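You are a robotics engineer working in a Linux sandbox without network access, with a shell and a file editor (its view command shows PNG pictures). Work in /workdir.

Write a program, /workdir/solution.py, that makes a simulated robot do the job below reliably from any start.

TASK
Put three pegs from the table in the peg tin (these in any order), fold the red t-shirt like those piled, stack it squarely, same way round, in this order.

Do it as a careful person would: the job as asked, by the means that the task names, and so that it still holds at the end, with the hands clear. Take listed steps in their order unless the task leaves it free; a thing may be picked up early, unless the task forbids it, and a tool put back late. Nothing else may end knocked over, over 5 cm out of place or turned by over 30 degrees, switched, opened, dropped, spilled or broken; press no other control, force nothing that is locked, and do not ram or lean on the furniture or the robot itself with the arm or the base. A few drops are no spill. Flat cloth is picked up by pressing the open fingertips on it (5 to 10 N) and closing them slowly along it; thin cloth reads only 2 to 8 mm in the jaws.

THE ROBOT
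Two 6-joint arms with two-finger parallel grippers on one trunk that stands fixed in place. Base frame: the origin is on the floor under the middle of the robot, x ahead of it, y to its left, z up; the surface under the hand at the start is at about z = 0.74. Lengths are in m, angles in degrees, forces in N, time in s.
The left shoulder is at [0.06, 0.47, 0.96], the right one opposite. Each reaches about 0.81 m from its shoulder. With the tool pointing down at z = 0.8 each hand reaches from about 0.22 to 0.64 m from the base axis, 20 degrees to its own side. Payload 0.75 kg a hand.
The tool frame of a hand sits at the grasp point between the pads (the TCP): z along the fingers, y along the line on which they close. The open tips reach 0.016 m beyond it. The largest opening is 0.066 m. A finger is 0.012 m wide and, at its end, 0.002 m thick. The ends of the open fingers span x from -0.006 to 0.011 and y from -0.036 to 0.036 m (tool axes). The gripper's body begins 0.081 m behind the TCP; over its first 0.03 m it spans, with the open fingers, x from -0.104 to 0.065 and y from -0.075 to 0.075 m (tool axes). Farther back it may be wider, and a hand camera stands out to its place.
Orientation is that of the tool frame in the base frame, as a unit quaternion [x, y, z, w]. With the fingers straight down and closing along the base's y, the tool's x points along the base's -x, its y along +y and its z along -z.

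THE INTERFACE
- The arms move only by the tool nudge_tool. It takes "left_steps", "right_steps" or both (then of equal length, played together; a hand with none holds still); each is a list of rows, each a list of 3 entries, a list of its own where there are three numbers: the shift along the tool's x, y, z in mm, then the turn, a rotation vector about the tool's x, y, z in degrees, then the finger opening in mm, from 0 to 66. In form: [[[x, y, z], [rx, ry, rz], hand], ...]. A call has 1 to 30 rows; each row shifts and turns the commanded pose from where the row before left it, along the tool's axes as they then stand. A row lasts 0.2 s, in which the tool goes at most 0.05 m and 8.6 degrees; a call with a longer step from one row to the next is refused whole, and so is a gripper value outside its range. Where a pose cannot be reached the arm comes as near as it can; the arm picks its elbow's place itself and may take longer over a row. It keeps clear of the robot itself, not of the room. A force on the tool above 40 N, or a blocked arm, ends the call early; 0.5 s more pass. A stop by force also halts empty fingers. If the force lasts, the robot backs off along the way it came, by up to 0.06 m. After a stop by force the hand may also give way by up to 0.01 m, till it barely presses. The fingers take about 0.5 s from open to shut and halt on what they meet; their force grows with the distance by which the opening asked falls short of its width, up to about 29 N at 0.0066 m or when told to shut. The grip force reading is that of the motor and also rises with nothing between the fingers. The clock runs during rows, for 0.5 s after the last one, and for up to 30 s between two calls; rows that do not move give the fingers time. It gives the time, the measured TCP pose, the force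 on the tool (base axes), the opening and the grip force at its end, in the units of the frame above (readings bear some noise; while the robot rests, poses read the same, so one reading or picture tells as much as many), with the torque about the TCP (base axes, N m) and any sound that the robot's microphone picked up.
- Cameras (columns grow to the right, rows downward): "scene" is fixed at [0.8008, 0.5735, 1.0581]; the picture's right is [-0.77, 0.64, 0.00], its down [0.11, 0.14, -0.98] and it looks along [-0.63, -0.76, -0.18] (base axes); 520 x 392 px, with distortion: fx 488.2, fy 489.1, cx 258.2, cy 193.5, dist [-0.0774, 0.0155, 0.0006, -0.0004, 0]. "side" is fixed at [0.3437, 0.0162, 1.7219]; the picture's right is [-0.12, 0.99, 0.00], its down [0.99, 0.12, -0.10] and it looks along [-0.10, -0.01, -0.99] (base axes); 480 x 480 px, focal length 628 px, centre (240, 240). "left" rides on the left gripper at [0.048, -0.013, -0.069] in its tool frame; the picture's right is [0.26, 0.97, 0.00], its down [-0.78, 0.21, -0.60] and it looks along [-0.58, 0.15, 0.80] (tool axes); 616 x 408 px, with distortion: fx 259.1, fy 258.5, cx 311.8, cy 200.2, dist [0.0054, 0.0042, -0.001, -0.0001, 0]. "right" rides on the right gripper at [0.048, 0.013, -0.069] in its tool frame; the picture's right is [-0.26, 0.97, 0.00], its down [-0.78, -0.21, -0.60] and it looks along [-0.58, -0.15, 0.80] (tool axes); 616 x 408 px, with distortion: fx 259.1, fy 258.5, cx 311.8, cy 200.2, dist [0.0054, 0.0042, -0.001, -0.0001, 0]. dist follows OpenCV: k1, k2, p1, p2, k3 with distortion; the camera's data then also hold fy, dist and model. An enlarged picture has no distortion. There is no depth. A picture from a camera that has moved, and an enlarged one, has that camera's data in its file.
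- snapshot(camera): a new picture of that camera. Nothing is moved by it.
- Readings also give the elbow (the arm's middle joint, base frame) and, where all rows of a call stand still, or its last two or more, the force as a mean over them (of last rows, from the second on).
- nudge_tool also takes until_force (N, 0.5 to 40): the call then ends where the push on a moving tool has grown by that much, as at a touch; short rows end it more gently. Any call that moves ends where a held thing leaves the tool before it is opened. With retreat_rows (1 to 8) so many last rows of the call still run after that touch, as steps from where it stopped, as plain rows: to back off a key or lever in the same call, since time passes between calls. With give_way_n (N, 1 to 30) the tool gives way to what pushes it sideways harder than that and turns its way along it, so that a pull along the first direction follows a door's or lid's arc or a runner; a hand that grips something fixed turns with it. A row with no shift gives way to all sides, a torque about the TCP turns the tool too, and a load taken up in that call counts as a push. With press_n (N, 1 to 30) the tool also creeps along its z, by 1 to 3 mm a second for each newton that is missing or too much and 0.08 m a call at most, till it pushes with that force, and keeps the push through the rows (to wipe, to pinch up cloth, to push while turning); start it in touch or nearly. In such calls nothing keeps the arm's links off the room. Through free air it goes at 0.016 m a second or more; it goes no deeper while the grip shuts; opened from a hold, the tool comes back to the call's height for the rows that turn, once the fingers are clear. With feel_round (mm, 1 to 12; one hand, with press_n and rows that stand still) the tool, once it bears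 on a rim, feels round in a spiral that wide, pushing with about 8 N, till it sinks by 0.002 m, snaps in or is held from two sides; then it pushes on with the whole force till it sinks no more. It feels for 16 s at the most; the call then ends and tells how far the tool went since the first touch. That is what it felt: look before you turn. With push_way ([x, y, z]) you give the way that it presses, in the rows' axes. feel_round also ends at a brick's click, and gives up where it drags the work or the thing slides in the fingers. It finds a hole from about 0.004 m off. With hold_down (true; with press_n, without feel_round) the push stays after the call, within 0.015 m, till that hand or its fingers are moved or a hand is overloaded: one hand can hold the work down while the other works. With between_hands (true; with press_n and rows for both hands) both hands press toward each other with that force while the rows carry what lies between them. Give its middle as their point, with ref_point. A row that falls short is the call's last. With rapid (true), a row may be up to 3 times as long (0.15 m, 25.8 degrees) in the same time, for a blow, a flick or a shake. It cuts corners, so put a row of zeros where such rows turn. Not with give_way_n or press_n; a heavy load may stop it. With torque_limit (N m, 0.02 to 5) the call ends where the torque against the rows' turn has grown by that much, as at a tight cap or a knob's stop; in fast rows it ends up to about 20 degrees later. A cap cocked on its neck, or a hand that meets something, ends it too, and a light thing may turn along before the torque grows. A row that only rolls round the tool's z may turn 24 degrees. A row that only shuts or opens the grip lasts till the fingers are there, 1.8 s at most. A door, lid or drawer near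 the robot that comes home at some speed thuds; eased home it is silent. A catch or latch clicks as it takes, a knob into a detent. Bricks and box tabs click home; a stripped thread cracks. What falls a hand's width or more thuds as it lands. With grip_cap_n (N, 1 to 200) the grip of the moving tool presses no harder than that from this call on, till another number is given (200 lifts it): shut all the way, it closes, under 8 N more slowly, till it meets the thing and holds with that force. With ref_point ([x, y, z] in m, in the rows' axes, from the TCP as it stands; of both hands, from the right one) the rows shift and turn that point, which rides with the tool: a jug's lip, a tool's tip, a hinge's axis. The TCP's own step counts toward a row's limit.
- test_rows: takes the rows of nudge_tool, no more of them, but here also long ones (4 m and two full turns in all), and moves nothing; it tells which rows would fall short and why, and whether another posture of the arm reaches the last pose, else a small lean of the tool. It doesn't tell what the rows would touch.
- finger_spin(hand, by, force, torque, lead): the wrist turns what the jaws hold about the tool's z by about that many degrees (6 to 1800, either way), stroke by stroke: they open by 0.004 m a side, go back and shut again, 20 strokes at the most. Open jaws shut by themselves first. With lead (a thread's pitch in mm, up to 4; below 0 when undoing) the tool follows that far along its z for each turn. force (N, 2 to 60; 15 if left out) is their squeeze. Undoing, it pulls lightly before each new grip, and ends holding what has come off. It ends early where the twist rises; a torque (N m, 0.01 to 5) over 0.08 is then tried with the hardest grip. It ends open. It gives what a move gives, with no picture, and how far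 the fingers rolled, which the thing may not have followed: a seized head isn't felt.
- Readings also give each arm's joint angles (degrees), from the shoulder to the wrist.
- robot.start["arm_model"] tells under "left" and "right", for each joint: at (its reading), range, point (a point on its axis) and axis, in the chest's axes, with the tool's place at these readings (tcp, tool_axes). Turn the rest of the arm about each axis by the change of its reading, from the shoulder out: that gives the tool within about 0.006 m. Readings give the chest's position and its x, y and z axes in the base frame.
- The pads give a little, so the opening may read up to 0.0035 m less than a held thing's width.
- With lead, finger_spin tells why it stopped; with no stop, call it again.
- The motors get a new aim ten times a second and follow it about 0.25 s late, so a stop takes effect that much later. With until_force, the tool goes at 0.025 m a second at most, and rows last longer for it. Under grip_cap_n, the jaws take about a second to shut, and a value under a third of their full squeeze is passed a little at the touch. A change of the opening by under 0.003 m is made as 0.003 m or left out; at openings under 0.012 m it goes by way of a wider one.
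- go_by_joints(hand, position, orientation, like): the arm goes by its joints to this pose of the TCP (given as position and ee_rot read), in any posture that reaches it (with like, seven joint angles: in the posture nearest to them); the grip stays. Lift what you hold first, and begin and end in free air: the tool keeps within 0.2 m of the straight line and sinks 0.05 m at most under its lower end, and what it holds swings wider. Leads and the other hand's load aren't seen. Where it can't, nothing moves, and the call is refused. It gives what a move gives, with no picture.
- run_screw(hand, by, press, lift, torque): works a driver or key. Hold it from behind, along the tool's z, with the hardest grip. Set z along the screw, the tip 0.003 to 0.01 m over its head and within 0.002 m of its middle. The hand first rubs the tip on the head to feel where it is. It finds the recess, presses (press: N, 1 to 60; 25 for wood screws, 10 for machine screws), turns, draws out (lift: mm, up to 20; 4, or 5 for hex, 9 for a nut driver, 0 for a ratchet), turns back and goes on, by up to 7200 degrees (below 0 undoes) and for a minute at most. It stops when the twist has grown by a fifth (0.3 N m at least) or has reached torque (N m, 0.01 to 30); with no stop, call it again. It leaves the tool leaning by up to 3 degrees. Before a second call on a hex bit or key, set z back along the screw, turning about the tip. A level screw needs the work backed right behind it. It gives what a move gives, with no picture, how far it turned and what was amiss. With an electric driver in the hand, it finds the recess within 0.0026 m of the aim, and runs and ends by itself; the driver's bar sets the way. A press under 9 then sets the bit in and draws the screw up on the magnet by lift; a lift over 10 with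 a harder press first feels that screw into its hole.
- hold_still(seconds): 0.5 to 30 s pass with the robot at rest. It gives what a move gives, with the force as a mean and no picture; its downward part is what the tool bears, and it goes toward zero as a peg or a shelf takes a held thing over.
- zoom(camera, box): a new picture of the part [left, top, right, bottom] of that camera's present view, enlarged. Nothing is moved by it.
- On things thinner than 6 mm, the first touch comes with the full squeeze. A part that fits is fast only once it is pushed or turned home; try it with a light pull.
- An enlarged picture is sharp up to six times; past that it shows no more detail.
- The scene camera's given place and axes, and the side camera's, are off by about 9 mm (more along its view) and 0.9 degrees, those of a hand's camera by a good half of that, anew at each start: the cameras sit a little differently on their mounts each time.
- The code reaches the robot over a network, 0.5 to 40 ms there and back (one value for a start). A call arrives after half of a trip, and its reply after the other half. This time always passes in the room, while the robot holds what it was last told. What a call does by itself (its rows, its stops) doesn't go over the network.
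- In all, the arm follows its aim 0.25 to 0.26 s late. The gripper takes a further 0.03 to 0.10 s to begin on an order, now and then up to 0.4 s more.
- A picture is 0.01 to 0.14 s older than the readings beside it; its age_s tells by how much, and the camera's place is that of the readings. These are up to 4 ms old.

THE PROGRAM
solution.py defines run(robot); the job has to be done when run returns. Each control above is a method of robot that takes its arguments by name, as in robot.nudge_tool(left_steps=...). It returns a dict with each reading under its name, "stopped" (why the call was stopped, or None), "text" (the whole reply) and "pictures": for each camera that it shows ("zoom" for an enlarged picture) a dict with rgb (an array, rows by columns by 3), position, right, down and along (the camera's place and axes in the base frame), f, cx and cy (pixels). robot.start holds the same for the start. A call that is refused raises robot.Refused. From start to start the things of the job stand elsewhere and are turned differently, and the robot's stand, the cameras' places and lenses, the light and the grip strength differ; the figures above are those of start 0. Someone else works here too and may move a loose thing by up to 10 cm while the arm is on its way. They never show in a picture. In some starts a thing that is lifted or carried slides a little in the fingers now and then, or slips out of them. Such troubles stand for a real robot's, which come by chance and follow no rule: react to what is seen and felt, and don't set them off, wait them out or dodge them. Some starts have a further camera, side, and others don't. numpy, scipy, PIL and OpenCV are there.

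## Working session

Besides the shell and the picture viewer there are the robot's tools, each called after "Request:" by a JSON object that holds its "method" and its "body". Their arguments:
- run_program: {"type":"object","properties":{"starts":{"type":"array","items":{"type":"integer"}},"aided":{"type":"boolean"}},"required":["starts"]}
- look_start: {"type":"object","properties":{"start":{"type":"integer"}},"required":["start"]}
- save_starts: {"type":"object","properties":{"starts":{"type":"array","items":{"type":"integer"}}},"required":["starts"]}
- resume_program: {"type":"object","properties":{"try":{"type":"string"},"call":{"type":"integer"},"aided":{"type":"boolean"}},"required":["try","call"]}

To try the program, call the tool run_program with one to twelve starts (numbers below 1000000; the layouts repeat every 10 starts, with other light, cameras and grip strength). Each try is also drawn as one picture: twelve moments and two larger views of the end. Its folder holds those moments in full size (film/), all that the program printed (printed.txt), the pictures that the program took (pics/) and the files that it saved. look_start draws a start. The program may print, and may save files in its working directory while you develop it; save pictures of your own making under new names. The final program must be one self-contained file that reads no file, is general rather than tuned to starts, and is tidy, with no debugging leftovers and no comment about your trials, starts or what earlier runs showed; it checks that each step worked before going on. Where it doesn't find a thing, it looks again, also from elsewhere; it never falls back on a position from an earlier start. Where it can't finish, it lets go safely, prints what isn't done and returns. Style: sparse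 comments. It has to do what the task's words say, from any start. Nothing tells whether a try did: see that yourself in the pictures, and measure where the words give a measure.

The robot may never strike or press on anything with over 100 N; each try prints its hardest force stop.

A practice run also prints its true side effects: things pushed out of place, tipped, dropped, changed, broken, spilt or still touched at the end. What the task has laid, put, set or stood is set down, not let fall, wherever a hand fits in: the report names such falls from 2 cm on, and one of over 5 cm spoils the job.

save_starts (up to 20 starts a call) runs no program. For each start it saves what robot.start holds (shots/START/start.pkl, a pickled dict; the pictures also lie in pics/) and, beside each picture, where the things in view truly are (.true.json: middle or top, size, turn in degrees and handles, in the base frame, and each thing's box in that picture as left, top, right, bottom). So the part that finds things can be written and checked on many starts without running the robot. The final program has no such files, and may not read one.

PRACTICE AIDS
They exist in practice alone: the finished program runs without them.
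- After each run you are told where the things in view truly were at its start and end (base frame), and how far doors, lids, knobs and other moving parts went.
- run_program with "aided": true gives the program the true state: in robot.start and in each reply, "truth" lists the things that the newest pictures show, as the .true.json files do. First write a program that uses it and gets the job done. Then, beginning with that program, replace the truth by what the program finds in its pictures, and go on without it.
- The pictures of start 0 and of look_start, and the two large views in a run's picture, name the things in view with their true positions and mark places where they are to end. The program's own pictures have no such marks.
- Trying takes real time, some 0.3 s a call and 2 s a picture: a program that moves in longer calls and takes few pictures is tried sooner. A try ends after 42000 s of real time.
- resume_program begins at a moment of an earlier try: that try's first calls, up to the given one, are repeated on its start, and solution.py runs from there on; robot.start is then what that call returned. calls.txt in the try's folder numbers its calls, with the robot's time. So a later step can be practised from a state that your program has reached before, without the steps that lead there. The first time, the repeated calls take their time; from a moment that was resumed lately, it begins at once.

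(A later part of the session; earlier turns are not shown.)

```bash
cd /workdir; ls runs | tail -30; wc -l src/*.py
```

```text
fake25
fake26
fake27
fake28
fake29
fake3
fake30
fake31
fake32
fake33
fake34
fake35
fake36
fake4
fake40
fake41
fake42
fake44
fake45
fake46
fake47
fake48
fake49
fake5
fake50
fake51
fake6
fake7
fake8
fake9
  323 src/a_core.py
  363 src/b_vision.py
  408 src/c_pegs.py
  578 src/d_shirt.py
   43 src/e_run.py
 1715 total
```

```bash
cd /workdir; cat runs/019_start46/log.txt | cut -c1-220 | head -150; cat runs/019_start46/printed.txt | tail
```

```text
VARIANT 46 ()
#1 survey<work<<module><_run_code rows 2 t 1.5 real 4  
     l [0.287, 0.004, 1.019] [-0.0, -1.0, 1.0] e [0.0, 0.0, -0.0] F [-1.6, 3.7, -1.9] w 66.0 
     r [0.373, -0.313, 1.056] [-0.0, -1.0, -1.0] e [0.0, 0.0, 0.0] F [-1.1, -0.7, -1.2] w 66.0
#4 survey<work<<module><_run_code rows 5 t 3.1 real 12  
     l [0.26, 0.15, 1.07] [-0.0, -8.0, 0.0] e [1.0, 0.0, -3.0] F [3.7, -6.6, 2.1] w 66.0 
     r [0.26, -0.15, 1.07] [0.0, -8.0, -0.0] e [-2.0, -2.0, 1.0] F [-3.3, -5.3, -4.2] w 66.0
#7 survey<work<<module><_run_code rows 9 t 5.7 real 22  
     l [0.33, 0.28, 1.0] [-65.0, 0.0, -0.0] e [-0.0, -3.0, -1.0] F [4.5, -4.2, 1.1] w 66.0 
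     r [0.3, -0.42, 1.04] [-0.0, -15.0, -0.0] e [3.0, -0.0, 1.0] F [5.3, 0.9, 1.7] w 66.0
#10 survey<work<<module><_run_code rows 8 t 8.1 real 31  
     l [0.47, 0.16, 1.0] [-90.0, -0.0, -5.0] e [-2.0, 1.0, -1.0] F [-8.8, 5.5, -3.3] w 66.0 
     r [0.46, -0.36, 1.03] [60.0, 0.0, -0.0] e [-2.0, -3.0, -1.0] F [-6.7, -2.1, -2.6] w 66.0
#13 survey<work<<module><_run_code rows 14 t 11.5 real 43  
     l [0.42, 0.12, 0.95] [-30.0, -0.0, 0.0] e [2.0, 2.0, 4.0] F [2.2, -2.0, 1.9] w 66.0 
     r [0.4, -0.2, 1.0] [-45.0, 0.0, -0.0] e [-1.0, -1.0, 1.0] F [-5.2, -4.5, -2.9] w 66.0
#16 survey<work<<module><_run_code rows 9 t 14.1 real 54  
     l [0.3, 0.24, 1.08] [-30.0, -10.0, 6.0] e [0.0, -1.0, -2.0] F [4.3, -5.3, 1.7] w 66.0 
     r [0.42, -0.26, 1.03] [15.0, -17.0, -5.0] e [-0.0, 2.0, 0.0] F [-7.4, -3.5, -3.4] w 66.0
pile [0.463, -0.547, 10.49] 0.223 0.185 0.778 tin [0.617, -0.09, 93.679] pegs [0.323, -0.238, 59.086] [0.397, -0.242, 111.14] [0.33, -0.363, 18.22]
#19 seek_tin<stow_pegs<work<<module> rows 4 t 29.5 real 135  
     l [0.427, 0.21, 1.04] [-58.0, -0.0, -0.0] e [-5.0, 3.0, 0.0] F [-6.2, 3.6, -2.1] w 66.0 
     r [0.46, -0.197, 1.02] [34.0, -2.0, -1.0] e [1.0, -1.0, 2.0] F [-4.2, -2.7, -1.5] w 66.0
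#23 aim_at_peg<pick_peg<stow_pegs<work rows 12 t 33.0 real 150  
     l [0.427, 0.209, 1.04] [-58.0, -0.0, -0.0] e [-4.0, 2.0, 1.0] F [-3.0, 1.8, -1.3] w 66.0 
     r [0.409, -0.273, 0.82] [111.0, -9.0, 22.0] e [2.0, 2.0, 7.0] F [0.9, 0.4, 2.3] w 66.0
#25 aim_at_peg<pick_peg<stow_pegs<work rows 2 t 34.1 real 155  
     r [0.407, -0.268, 0.805] [112.0, -9.0, 22.0] e [4.0, 1.0, 6.0] F [0.7, -0.1, 2.6] w 66.0
#27 pick_peg<stow_pegs<work<<module> rows 5 t 35.8 real 162  
     r [0.393, -0.243, 0.742] [112.0, -9.0, 22.0] e [4.0, 1.0, 6.0] F [0.9, -0.3, 2.1] w 36.1
#28 pick_peg<stow_pegs<work<<module> rows 9 t 38.6 real 172  
     r [0.393, -0.243, 0.782] [112.0, -9.0, 22.0] e [-2.0, -0.0, -6.0] F [0.7, 0.0, -4.0] w 14.8
#29 place_peg<stow_pegs<work<<module> rows 5 t 40.3 real 181  
     l [0.427, 0.209, 1.04] [-58.0, -0.0, -0.0] e [-3.0, 2.0, 1.0] F [-3.2, 1.6, -0.2] w 66.0 
     r [0.487, -0.185, 0.825] [85.0, 2.0, 21.0] e [-4.0, -6.0, -12.0] F [-0.9, -0.5, -4.0] w 14.8
#31 place_peg<stow_pegs<work<<module> rows 7 t 42.4 real 192  
     r [0.618, -0.107, 0.803] [49.0, 16.0, 18.0] e [-0.0, -3.0, -1.0] F [-10.7, -6.9, 1.8] w 14.8
#32 place_peg<stow_pegs<work<<module> rows 5 t 43.9 real 199  
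     r [0.618, -0.103, 0.755] [49.0, 16.0, 18.0] e [1.0, -5.0, -1.0] F [-10.6, -6.3, 2.5] w 14.6
#33 place_peg<stow_pegs<work<<module> rows 6 t 45.8 real 204  
     r [0.618, -0.103, 0.85] [49.0, 16.0, 18.0] e [-2.0, -3.0, -22.0] F [1.3, -0.3, -3.2] w 23.6
#35 aim_at_peg<pick_peg<stow_pegs<work rows 10 t 48.7 real 214  
     l [0.427, 0.209, 1.04] [-58.0, -0.0, -0.0] e [-3.0, 2.0, 1.0] F [-3.1, 1.7, -0.2] w 66.0 
     r [0.306, -0.267, 0.82] [59.0, 12.0, 21.0] e [4.0, 0.0, 6.0] F [1.1, -1.2, 2.0] w 66.0
#37 aim_at_peg<pick_peg<stow_pegs<work rows 2 t 49.8 real 220  
     r [0.308, -0.266, 0.805] [58.0, 12.0, 21.0] e [4.0, 1.0, 5.0] F [1.8, -0.3, 2.5] w 66.0
#39 pick_peg<stow_pegs<work<<module> rows 5 t 51.5 real 226  
     r [0.318, -0.244, 0.744] [58.0, 12.0, 21.0] e [2.0, -1.0, 4.0] F [-2.2, -1.6, 2.6] w 36.1
#40 pick_peg<stow_pegs<work<<module> rows 9 t 54.1 real 237  
     r [0.318, -0.244, 0.783] [58.0, 12.0, 21.0] e [-1.0, -0.0, -2.0] F [0.2, 1.9, -3.2] w 13.4
#41 place_peg<stow_pegs<work<<module> rows 7 t 56.3 real 248  
     l [0.427, 0.209, 1.04] [-58.0, -0.0, -0.0] e [-2.0, 2.0, 0.0] F [-1.3, 0.4, 0.1] w 66.0 
     r [0.49, -0.146, 0.828] [53.0, 16.0, 21.0] e [-5.0, -2.0, -11.0] F [-0.4, 0.0, -3.2] w 13.4
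#43 place_peg<stow_pegs<work<<module> rows 5 t 57.9 real 256  
     r [0.615, -0.075, 0.806] [49.0, 18.0, 21.0] e [-4.0, 1.0, -2.0] F [-11.2, -7.9, 0.9] w 13.4
#44 place_peg<stow_pegs<work<<module> rows 4 t 59.3 real 261  
     r [0.619, -0.076, 0.758] [49.0, 18.0, 21.0] e [-4.0, 3.0, -1.0] F [-9.0, -4.6, 2.8] w 13.4
#45 place_peg<stow_pegs<work<<module> rows 6 t 61.2 real 269  
     r [0.619, -0.076, 0.85] [49.0, 18.0, 21.0] e [-6.0, 1.0, -24.0] F [0.4, 0.5, -2.7] w 22.4
#46 peg_grip<pick_peg<stow_pegs<work right hand would fall short: row 4 (row 4: the arm can't take that pose from this posture; short by 0.054 m and 0.0 degrees; another posture of the ar
#47 peg_grip<pick_peg<stow_pegs<work right hand would fall short: row 4 (row 4: the arm can't take that pose from this posture; short by 0.054 m and 0.0 degrees; another posture of the ar
#48 peg_grip<pick_peg<stow_pegs<work right hand would fall short: row 4 (row 4: the arm can't take that pose from this posture; short by 0.056 m and 0.0 degrees; another posture of the ar
#49 peg_grip<pick_peg<stow_pegs<work right hand would fall short: row 4 (row 4: the arm can't take that pose from this posture; short by 0.055 m and 0.0 degrees; another posture of the ar
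#50 peg_grip<pick_peg<stow_pegs<work right hand would fall short: row 4 (row 4: the arm can't take that pose from this posture; short by 0.053 m and 0.0 degrees; another posture of the ar
#51 seek_tin<seek_pegs<stow_pegs<work rows 6 t 63.4 real 277  
     l [0.427, 0.209, 1.04] [-58.0, -0.0, -0.0] e [-2.0, 2.0, 0.0] F [-0.8, 0.3, -0.2] w 66.0 
     r [0.46, -0.198, 1.02] [34.0, -2.0, -1.0] e [3.0, 0.0, -8.0] F [8.2, 5.3, 2.0] w 66.0
#54 seek_pegs<stow_pegs<work<<module> rows 8 t 65.8 real 288  
     l [0.27, 0.11, 1.07] [0.0, -8.0, -0.0] e [2.0, 3.0, -5.0] F [-0.1, 1.2, -3.2] w 66.0 
     r [0.27, -0.23, 1.07] [-0.0, -8.0, 0.0] e [6.0, 2.0, -4.0] F [4.9, 3.4, 2.2] w 66.0
#57 peg_grip<pick_peg<stow_pegs<work right hand would fall short: row 3 (row 3: the arm can't take that pose from this posture; short by 0.033 m and 0.0 degrees; another posture of the ar
#58 peg_grip<pick_peg<stow_pegs<work right hand would fall short: row 3 (row 3: the arm can't take that pose from this posture; short by 0.033 m and 0.0 degrees; another posture of the ar
#59 peg_grip<pick_peg<stow_pegs<work right hand would fall short: row 3 (row 3: the arm can't take that pose from this posture; short by 0.032 m and 0.0 degrees; another posture of the ar
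#60 peg_grip<pick_peg<stow_pegs<work right hand would fall short: row 3 (row 3: the arm can't take that pose from this posture; short by 0.03 m and 0.0 degrees; another posture of the arm
#61 peg_grip<pick_peg<stow_pegs<work right hand would fall short: row 3 (row 3: the arm can't take that pose from this posture; short by 0.029 m and 0.0 degrees; another posture of the ar
#62 seek_tin<seek_pegs<stow_pegs<work rows 8 t 68.7 real 302  
     l [0.426, 0.209, 1.04] [-58.0, -0.0, -0.0] e [-4.0, 5.0, 1.0] F [-6.8, 4.6, -3.4] w 66.0 
     r [0.459, -0.198, 1.02] [34.0, -2.0, -1.0] e [-1.0, 2.0, -0.0] F [-8.8, -4.3, -3.6] w 66.0
#65 seek_pegs<stow_pegs<work<<module> rows 8 t 71.3 real 313  
     l [0.27, 0.11, 1.07] [0.0, -8.0, -0.0] e [2.0, 2.0, -3.0] F [0.0, -1.0, -0.6] w 66.0 
     r [0.27, -0.23, 1.07] [-0.0, -8.0, 0.0] e [4.0, 3.0, -6.0] F [3.6, 4.3, 2.4] w 66.0
#68 peg_grip<pick_peg<stow_pegs<work right hand would fall short: row 3 (row 3: the arm can't take that pose from this posture; short by 0.033 m and 0.0 degrees; another posture of the ar
#69 peg_grip<pick_peg<stow_pegs<work right hand would fall short: row 3 (row 3: the arm can't take that pose from this posture; short by 0.033 m and 0.0 degrees; another posture of the ar
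#70 peg_grip<pick_peg<stow_pegs<work right hand would fall short: row 3 (row 3: the arm can't take that pose from this posture; short by 0.032 m and 0.0 degrees; another posture of the ar
#71 peg_grip<pick_peg<stow_pegs<work right hand would fall short: row 3 (row 3: the arm can't take that pose from this posture; short by 0.032 m and 0.0 degrees; another posture of the ar
#72 peg_grip<pick_peg<stow_pegs<work right hand would fall short: row 3 (row 3: the arm can't take that pose from this posture; short by 0.029 m and 0.0 degrees; another posture of the ar
#73 seek_tin<seek_pegs<stow_pegs<work rows 8 t 74.1 real 327  
     l [0.426, 0.209, 1.04] [-58.0, -0.0, -0.0] e [-4.0, 4.0, 0.0] F [-6.2, 5.6, -2.5] w 66.0 
     r [0.459, -0.198, 1.02] [34.0, -2.0, -1.0] e [-3.0, -1.0, 1.0] F [-8.0, -6.3, -3.3] w 66.0
#76 seek_pegs<stow_pegs<work<<module> rows 8 t 76.6 real 338  
     l [0.27, 0.11, 1.07] [0.0, -8.0, -0.0] e [3.0, 5.0, -5.0] F [-0.2, 1.7, -1.2] w 66.0 
     r [0.27, -0.23, 1.07] [-0.0, -8.0, 0.0] e [7.0, 1.0, -3.0] F [4.8, 3.9, 2.5] w 66.0
#79 peg_grip<pick_peg<stow_pegs<work right hand would fall short: row 3 (row 3: the arm can't take that pose from this posture; short by 0.033 m and 0.0 degrees; another posture of the ar
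#80 peg_grip<pick_peg<stow_pegs<work right hand would fall short: row 3 (row 3: the arm can't take that pose from this posture; short by 0.033 m and 0.0 degrees; another posture of the ar
#81 peg_grip<pick_peg<stow_pegs<work right hand would fall short: row 3 (row 3: the arm can't take that pose from this posture; short by 0.032 m and 0.0 degrees; another posture of the ar
#82 peg_grip<pick_peg<stow_pegs<work right hand would fall short: row 3 (row 3: the arm can't take that pose from this posture; short by 0.032 m and 0.0 degrees; another posture of the ar
#83 peg_grip<pick_peg<stow_pegs<work right hand would fall short: row 3 (row 3: the arm can't take that pose from this posture; short by 0.029 m and 0.0 degrees; another posture of the ar
#84 seek_tin<seek_pegs<stow_pegs<work rows 8 t 79.5 real 351  
     l [0.426, 0.209, 1.04] [-58.0, -0.0, -0.0] e [-4.0, 1.0, 2.0] F [-6.3, 3.9, -3.9] w 66.0 
     r [0.459, -0.198, 1.02] [34.0, -2.0, -1.0] e [-3.0, -1.0, 0.0] F [-8.1, -4.5, -3.1] w 66.0
#87 seek_pegs<stow_pegs<work<<module> rows 8 t 82.0 real 360  
     l [0.27, 0.11, 1.07] [0.0, -8.0, -0.0] e [-1.0, 2.0, -5.0] F [-1.1, 1.1, -3.1] w 66.0 
     r [0.27, -0.23, 1.07] [-0.0, -8.0, 0.0] e [5.0, 1.0, -4.0] F [4.4, 3.8, 1.0] w 66.0
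#90 seek_tin<seek_pegs<stow_pegs<work rows 8 t 84.4 real 369  
     l [0.426, 0.209, 1.04] [-58.0, -0.0, -0.0] e [-4.0, 4.0, 1.0] F [-6.9, 3.8, -2.8] w 66.0 
     r [0.459, -0.198, 1.02] [34.0, -2.0, -1.0] e [-4.0, 2.0, 1.0] F [-8.4, -4.8, -3.6] w 66.0
#93 seek_pegs<stow_pegs<work<<module> rows 8 t 86.9 real 378  
     l [0.26, 0.15, 1.07] [0.0, -8.0, -0.0] e [3.0, 1.0, -2.0] F [4.2, -5.2, 1.3] w 66.0 
     r [0.26, -0.15, 1.07] [-0.0, -8.0, 0.0] e [4.0, 3.0, -2.0] F [4.3, 4.6, 2.0] w 66.0
#96 seek_pegs<stow_pegs<work<<module> rows 9 t 89.3 real 385  
     l [0.33, 0.28, 1.0] [-65.0, 0.0, 0.0] e [-1.0, 1.0, -1.0] F [4.3, -3.7, 0.8] w 66.0 
     r [0.3, -0.42, 1.04] [-0.0, -15.0, 0.0] e [2.0, 6.0, -1.0] F [4.6, 2.3, 1.5] w 66.0
#99 seek_pegs<stow_pegs<work<<module> rows 8 t 91.6 real 393  
     l [0.47, 0.16, 1.0] [-90.0, -0.0, -5.0] e [-2.0, 8.0, 1.0] F [-7.6, 6.0, -3.3] w 66.0 
     r [0.46, -0.36, 1.03] [60.0, -0.0, 0.0] e [0.0, -2.0, -1.0] F [-5.9, -1.2, -2.1] w 66.0
#102 seek_pegs<stow_pegs<work<<module> rows 14 t 95.0 real 404  
     l [0.42, 0.12, 0.95] [-30.0, 0.0, 0.0] e [2.0, 2.0, 5.0] F [0.4, -0.2, 2.2] w 66.0 
     r [0.4, -0.2, 1.0] [-45.0, 0.0, -0.0] e [-0.0, -1.0, 0.0] F [-4.9, -3.4, -2.9] w 66.0
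#105 seek_pegs<stow_pegs<work<<module> rows 9 t 97.5 real 414  
     l [0.3, 0.24, 1.08] [-30.0, -10.0, 6.0] e [-0.0, 1.0, -1.0] F [5.1, -5.7, 1.8] w 66.0 
     r [0.42, -0.26, 1.03] [15.0, -17.0, -5.0] e [-0.0, 3.0, 1.0] F [-7.8, -3.7, -3.3] w 66.0
#108 peg_grip<pick_peg<stow_pegs<work right hand would fall short: row 3 (row 3: the arm can't take that pose from this posture; short by 0.032 m and 0.0 degrees; another posture of the ar
#109 peg_grip<pick_peg<stow_pegs<work right hand would fall short: row 3 (row 3: the arm can't take that pose from this posture; short by 0.032 m and 0.0 degrees; another posture of the ar
#110 peg_grip<pick_peg<stow_pegs<work right hand would fall short: row 3 (row 3: the arm can't take that pose from this posture; short by 0.032 m and 0.0 degrees; another posture of the ar
#111 peg_grip<pick_peg<stow_pegs<work right hand would fall short: row 3 (row 3: the arm can't take that pose from this posture; short by 0.029 m and 0.0 degrees; another posture of the ar
#112 peg_grip<pick_peg<stow_pegs<work right hand would fall short: row 3 (row 3: the arm can't take that pose from this posture; short by 0.023 m and 0.0 degrees; another posture of the ar
#113 seek_tin<seek_pegs<stow_pegs<work rows 4 t 99.5 real 424  
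     l [0.427, 0.209, 1.04] [-58.0, -0.0, -0.0] e [-3.0, 4.0, 2.0] F [-6.2, 3.5, -4.3] w 66.0 
     r [0.459, -0.198, 1.02] [34.0, -2.0, -1.0] e [-1.0, -2.0, 2.0] F [-6.8, -4.8, -2.4] w 66.0
#116 seek_pegs<stow_pegs<work<<module> rows 8 t 102.1 real 433  
     l [0.27, 0.11, 1.07] [0.0, -8.0, -0.0] e [-1.0, 1.0, -7.0] F [-1.6, 1.6, -3.4] w 66.0 
     r [0.27, -0.23, 1.07] [-0.0, -8.0, 0.0] e [4.0, 1.0, -2.0] F [4.5, 3.9, 2.2] w 66.0
#119 seek_tin<seek_pegs<stow_pegs<work rows 8 t 104.7 real 444  
     l [0.427, 0.209, 1.04] [-58.0, -0.0, -0.0] e [-2.0, 2.0, 1.0] F [-5.0, 2.7, -1.8] w 66.0 
     r [0.46, -0.198, 1.02] [34.0, -2.0, -1.0] e [-4.0, 2.0, 0.0] F [-9.1, -5.0, -4.0] w 66.0
#122 seek_pegs<stow_pegs<work<<module> rows 8 t 107.1 real 453  
     l [0.26, 0.15, 1.07] [0.0, -8.0, -0.0] e [3.0, 1.0, -1.0] F [4.7, -4.4, 1.6] w 66.0 
     r [0.26, -0.15, 1.07] [-0.0, -8.0, 0.0] e [2.0, 2.0, -6.0] F [4.4, 5.0, 2.1] w 66.0
#125 seek_pegs<stow_pegs<work<<module> rows 9 t 109.6 real 462  
     l [0.33, 0.28, 1.0] [-65.0, 0.0, 0.0] e [-2.0, -0.0, 1.0] F [5.5, -4.0, 1.9] w 66.0 
     r [0.3, -0.42, 1.04] [-0.0, -15.0, 0.0] e [2.0, 6.0, 1.0] F [5.4, 1.2, 1.9] w 66.0
#128 seek_pegs<stow_pegs<work<<module> rows 8 t 111.9 real 472  
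     l [0.47, 0.16, 1.0] [-90.0, -0.0, -5.0] e [-2.0, 3.0, -0.0] F [-6.9, 5.7, -4.4] w 66.0 
     r [0.46, -0.36, 1.03] [60.0, -0.0, 0.0] e [-4.0, -0.0, 1.0] F [-5.6, -2.6, -3.3] w 66.0
#131 seek_pegs<stow_pegs<work<<module> rows 14 t 115.3 real 484  
     l [0.42, 0.12, 0.95] [-30.0, 0.0, 0.0] e [1.0, 2.0, 2.0] F [3.3, -3.5, 1.6] w 66.0 
     r [0.4, -0.2, 1.0] [-45.0, 0.0, -0.0] e [-0.0, -2.0, 2.0] F [-5.4, -4.1, -2.6] w 66.0
#134 seek_pegs<stow_pegs<work<<module> rows 9 t 117.8 real 494  
     l [0.3, 0.24, 1.08] [-30.0, -10.0, 6.0] e [-2.0, -2.0, -3.0] F [4.4, -4.1, 2.5] w 66.0 
     r [0.42, -0.26, 1.03] [15.0, -17.0, -5.0] e [-0.0, 0.0, 1.0] F [-8.5, -3.5, -3.1] w 66.0
Stopped: a peg couldn't be taken.
Not done: pegs in the tin, shirt folded, shirt stacked.
```

```bash
cd /workdir; cat src/a_core.py
```

```text
"""Puts the pegs in the tin, then folds the red t-shirt and stacks it on the pile.

A pose is [x, y, z, yaw, lean_x, lean_y] of the point between the fingertips. With yaw 0 the
fingers close along y; the lean (degrees) is the way they point off the vertical.
A place is [x, y, angle] of a thing on the table.
"""
import cv2
import numpy as np
from scipy import ndimage
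from scipy.optimize import minimize
from scipy.spatial.distance import cdist
from scipy.spatial.transform import Rotation

HANDS = ("left", "right")
SIDE = {"left": 1, "right": -1}
TABLE = 0.74
TIP = np.array([0.002, 0.0, 0.016])
DOWN = np.diag([-1.0, 1.0, -1.0])
UP = np.array([0.0, 0.0, 1.0, 0.0, 0.0, 0.0])
OPEN = 66.0
BASE_EDGE = 0.245


class GiveUp(Exception):
    pass


def norm(v):
    return np.linalg.norm(v, axis=-1)


def unit(v):
    return v / norm(v)


def way(degrees):
    return np.stack([np.cos(np.radians(degrees)), np.sin(np.radians(degrees))], -1)


def bearing(v):
    return np.degrees(np.arctan2(v[..., 1], v[..., 0]))


def wrap(angle, about=0.0, period=360.0):
    return (angle - about + period / 2) % period - period / 2 + about


def spin(vector):
    return cv2.Rodrigues(np.asarray(vector, float))[0]


def to_table(place, points):
    c, s = way(place[2])
    return np.asarray(points, float) @ [[c, s], [-s, c]] + place[:2]


def to_thing(place, points):
    c, s = way(place[2])
    return (np.asarray(points, float) - place[:2]) @ [[c, -s], [s, c]]


def pose(xy, z, yaw, lean=0.0, toward=None):
    return np.r_[xy[0], xy[1], z, yaw, lean * way(yaw if toward is None else toward)]


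def raised(p, z):
    return np.r_[p[:2], z, p[3:]]


def shifted(p, xy, up=0.0):
    return p + np.r_[xy[0], xy[1], up, 0, 0, 0]


def frame(p):
    """The TCP and the tool's axes for a pose."""
    axes = spin(np.radians([p[5], -p[4], 0])) @ spin([0, 0, np.radians(p[3])]) @ DOWN
    return p[:3] - axes @ TIP, axes


def backed(p, height):
    """The pose drawn back along its fingers, by that height."""
    along = frame(p)[1][:, 2]
    return shifted(p, height * along[:2] / along[2], height)


def dip(p, opening):
    """How far the lowest corner of the fingertips lies under the pose."""
    across, along, _ = frame(p)[1][2]
    return (0.0085 * abs(across) + opening / 2 * abs(along)) * UP


def base_lean(p):
    """How far ahead a hand may lean at that pose before its body meets the robot's base."""
    room = p[0] - BASE_EDGE - 0.015 * abs(way(p[3])[1]) + 0.35 * max(p[2] - 0.75, 0) + max(p[2] - 0.87, 0)
    return np.degrees(np.arcsin(np.clip(room / 0.1, -0.6, 1)))


def hand_body(p):
    """Points in the body of a hand at that pose: its fingers' rail, and its cameras."""
    rail = np.mgrid[-0.03:0.03:3j, -0.075:0.075:7j, -0.14:-0.08:3j].reshape(3, -1)
    cameras = np.mgrid[-0.104:0.065:8j, -0.025:0.025:3j, -0.14:-0.08:3j].reshape(3, -1)
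    tcp, axes = frame(p)
    return tcp + np.c_[rail, cameras].T @ axes.T


def hand_gap(first, second):
    return cdist(hand_body(first), hand_body(second)).min()


def off_table(p):
    return hand_body(raised(p, max(p[2], TABLE)))[:, 2].min() > TABLE + 0.004


# ---------------------------------------------------------------- arms

class Arm:
    """An arm's geometry, with the offsets of its six joints and of its camera's mount."""

    def __init__(self, name, start):
        model = start["arm_model"][name]
        points = np.array(model["point"])
        self.shoulder = points[1] + start["chest position"]
        self.upper = norm(points[3] - points[1])
        self.fore = norm(points[5] - points[3])
        self.hand = norm(model["tcp"] - points[5])
        self.offsets = np.zeros(12)

    def heading(self, xy):
        return bearing(np.asarray(xy)[..., :2] - self.shoulder[:2])

    def radius(self, xy):
        return norm(np.asarray(xy)[..., :2] - self.shoulder[:2])

    def joints(self, tcp, axes):
        """A point on each joint's axis, and the axes."""
        wrist = tcp - self.hand * axes[:, 2]
        reach = wrist - self.shoulder
        across = unit(np.cross([0, 0, 1], reach))
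        cosine = (self.upper ** 2 + reach @ reach - self.fore ** 2) / (2 * self.upper * norm(reach))
        elbow = self.shoulder + self.upper * spin(-across * np.arccos(min(cosine, 1))) @ unit(reach)
        fore = unit(wrist - elbow)
        bend = np.cross(fore, axes[:, 2])
        bend = unit(bend * np.sign(bend @ across) + 0.02 * across)
        return (np.array([self.shoulder, self.shoulder, elbow, wrist, wrist, wrist]),
                np.array([[0, 0, 1], across, across, fore, bend, axes[:, 2]]))

    def bend(self, tcp, axes, sign=1):
        """The turn and shift that take the hand from as read to as it is (or back, with -1)."""
        turn, shift = np.eye(3), np.zeros(3)
        for point, axis, angle in zip(*self.joints(tcp, axes), sign * self.offsets):
            step = spin(axis * angle)
            turn, shift = turn @ step, turn @ (point - step @ point) + shift
        return turn, shift

    def command(self, p):
        tcp, axes = frame(p)
        turn, shift = self.bend(tcp, axes, -1)
        return turn @ tcp + shift, turn @ axes

    def true_pose(self, tcp, axes):
        turn, shift = self.bend(tcp, axes)
        tcp, axes = turn @ tcp + shift, turn @ axes
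        lean = np.degrees(np.arccos(min(-axes[2, 2], 1))) * way(bearing(axes[:, 2]))
        upright = spin(np.radians([-lean[1], lean[0], 0])) @ axes
        yaw = wrap(bearing(-upright[:, 0]), self.heading(tcp - self.hand * axes[:, 2]))
        return np.r_[tcp + axes @ TIP, yaw, lean]

    def reaches(self, p, margin=0.008):
        tcp, axes = self.command(p)
        (_, _, elbow, wrist, _, _), (_, _, _, fore, bend, along) = self.joints(tcp, axes)
        return (norm(wrist - self.shoulder) < self.upper + self.fore - 0.002 - margin
                and elbow[2] - self.shoulder[2] > self.upper * np.cos(np.radians(79))
                and fore @ along > np.cos(np.radians(122))
                and bend @ axes[:, 1] > np.cos(np.radians(166))
                and abs(p[3] - self.heading(wrist)) < 170)

    def leaning(self, xy, z, yaw, least=0, most=46, toward=None):
        """The most upright pose there that is in reach, or None."""
        poses = (pose(xy, z, yaw, lean, toward) for lean in range(int(least), most, 2))
        return next((p for p in poses if self.reaches(p - 0.012 * UP, 0.014)), None)

    def eased(self, p):
        """The pose, leant and drawn in as far as is needed to reach it and to keep off the robot's base."""
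        p, out = np.r_[p[:4], min(p[4], base_lean(p)), p[5]], way(self.heading(p))
        leant = (p + np.r_[-short * out, 0, 0, lean * out]
                 for short in (0, 0.006, 0.012, 0.02, 0.03) for lean in range(0, 90, 2))
        return next((q for q in leant if self.reaches(q) and off_table(q)), p)

    def stance(self, wish, slack=0):
        """The pose in reach that is most like the one wished for, with the fingertips nearly level."""
        turn, ahead, aside = np.mgrid[-slack:slack + 1:10, -48:49:3, -30:31:3].reshape(3, -1)
        yaw = wish[3] + turn
        lean = ahead[:, None] * way(yaw) + aside[:, None] * way(yaw + 90)
        poses = np.c_[np.tile(wish[:3], (len(yaw), 1)), yaw, lean]
        wrists = wish[:2] - 0.2 * np.radians(lean)
        for k in np.argsort(0.4 * abs(turn) + norm(lean - wish[4:]) + 1.5 * abs(aside), kind="stable"):
            if (self.radius(wrists[k]) < self.upper + self.fore + 0.01 and lean[k, 0] <= base_lean(poses[k])
                    and self.reaches(poses[k] - 0.01 * UP, 0.012)):
                return poses[k]
        return self.eased(wish)


def leg(poses=None, grip=None, speed=0.22, rows=1):
    """A part of a move: the poses and openings to end with, by hand."""
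    return poses or {}, grip or {}, speed, rows


class Body:
    """Moves the hands between true poses and takes their pictures."""

    def __init__(self, robot):
        self.robot = robot
        self.now = robot.start
        self.arm = {h: Arm(h, robot.start) for h in HANDS}
        self.sent = {h: self.reading(h) for h in HANDS}
        self.grip = {h: OPEN for h in HANDS}

    def reading(self, hand):
        return (np.array(self.now[hand + "_position"]),
                Rotation.from_quat(self.now[hand + "_ee_rot"]).as_matrix())

    def at(self, hand):
        return self.arm[hand].true_pose(*self.reading(hand))

    def aim(self, hand):
        return self.arm[hand].true_pose(*self.sent[hand])

    def width(self, hand):
        return self.now[hand + "_gripper_width"]

    def lag(self, hand):
        """What must be added to a pose to make up for the joints' friction, going on as last moved."""
        return np.r_[np.clip((self.aim(hand) - self.at(hand))[:3], -0.025, 0.025), 0, 0, 0]

    def plan(self, legs, stride=1):
        """For each hand that moves, its rows, each with the command that it ends at."""
        hands = [h for h in HANDS if any(h in poses or h in grip for poses, grip, _, _ in legs)]
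        aim = {h: self.aim(h) for h in hands}
        sent, opening = dict(self.sent), dict(self.grip)
        plan = {h: [] for h in hands}
        for poses, grip, speed, count in legs:
            goal = {h: self.arm[h].eased(poses[h]) if h in poses else aim[h] for h in hands}
            for h in hands:
                change = goal[h] - aim[h]
                count = max(count, norm(change[:3]) / (0.2 * speed * stride))
                count = max(count, norm(change[3:]) / (7.8 * stride))
            count = int(np.ceil(count))
            for h in hands:
                widths = np.linspace(opening[h], grip.get(h, opening[h]), count + 1)
                for p, width in zip(np.linspace(aim[h], goal[h], count + 1)[1:], widths[1:]):
                    (was, axes), (tcp, new) = sent[h], self.arm[h].command(p)
                    shift = 1000 * (tcp - was) @ axes
                    turn = np.degrees(Rotation.from_matrix(axes.T @ new).as_rotvec())
                    if stride == 1:
                        shift *= min(1, 49.5 / (norm(shift) + 1e-9))
                        turn *= min(1, 8.5 / (norm(turn) + 1e-9))
                    sent[h] = was + axes @ shift / 1000, axes @ spin(np.radians(turn))
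                    plan[h].append(([shift.tolist(), turn.tolist(), float(width)], sent[h]))
                aim[h], opening[h] = goal[h], widths[-1]
        return plan

    def can(self, *legs):
        rows = {h + "_steps": [row for row, _ in rows][:30] for h, rows in self.plan(legs, 4).items()}
        try:
            return "fall short" not in self.robot.test_rows(**rows)["text"]
        except self.robot.Refused:
            return False

    def move(self, *legs, **options):
        """Plays the legs; False if the move was stopped or fell short."""
        plan = self.plan(legs)
        for first in range(0, len(next(iter(plan.values()))), 30):
            part = {h: rows[first:first + 30] for h, rows in plan.items()}
            try:
                self.now = self.robot.nudge_tool(
                    **{h + "_steps": [row for row, _ in rows] for h, rows in part.items()}, **options)
            except self.robot.Refused:
                return False
            arrived = not self.now["stopped"] and "out of reach" not in self.now["text"]
            for h, rows in part.items():
                (_, _, self.grip[h]), self.sent[h] = rows[-1]
                (tcp, axes), (aim, wanted) = self.reading(h), self.sent[h]
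                arrived &= norm(tcp - aim) < 0.06 and np.trace(axes.T @ wanted) > 2.97
            if not arrived:
                for h in part:
                    self.sent[h] = self.reading(h)
                    if self.width(h) > 0.025:
                        self.grip[h] = min(1000 * self.width(h), OPEN)
                return False
        return True

    def detour(self, starts, goals):
        """Poses to go by where the hands would else pass too near each other, or None."""
        pairs = np.linspace([starts[h] for h in HANDS], [goals[h] for h in HANDS], 9)[1:-1]
        left, right = min(pairs, key=lambda pair: hand_gap(*pair))
        if hand_gap(left, right) > 0.04:
            return None
        for gap in np.arange(0.015, 0.1, 0.015):
            apart = np.r_[gap * unit((left - right)[:2]), 0, 0, 0, 0]
            if hand_gap(left + apart, right - apart) > 0.06:
                break
        return {"left": left + apart, "right": right - apart}

    def travel(self, poses, grip=None, height=TABLE + 0.1):
        """Goes to the poses, keeping the fingertips above that height on the way."""
        starts = {h: raised(self.aim(h), max(height * (h in poses), self.aim(h)[2])) for h in HANDS}
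        goals = {h: raised(p, max(height, p[2])) for h, p in poses.items()}
        legs = []
        if any(self.aim(h)[2] < height - 0.01 for h in poses):
            legs.append(leg({h: starts[h] for h in poses}))
        via = self.detour(starts, {**starts, **goals})
        if via:
            legs.append(leg(via))
        legs.append(leg({**starts, **goals} if via else goals, grip))
        if any(p[2] < height for p in poses.values()):
            legs.append(leg(poses))
        return self.move(*legs)

    def look(self, hands=HANDS):
        return [View(self.robot.snapshot(camera=h)["pictures"][h], self.arm[h], self.reading(h))
                for h in hands]
```

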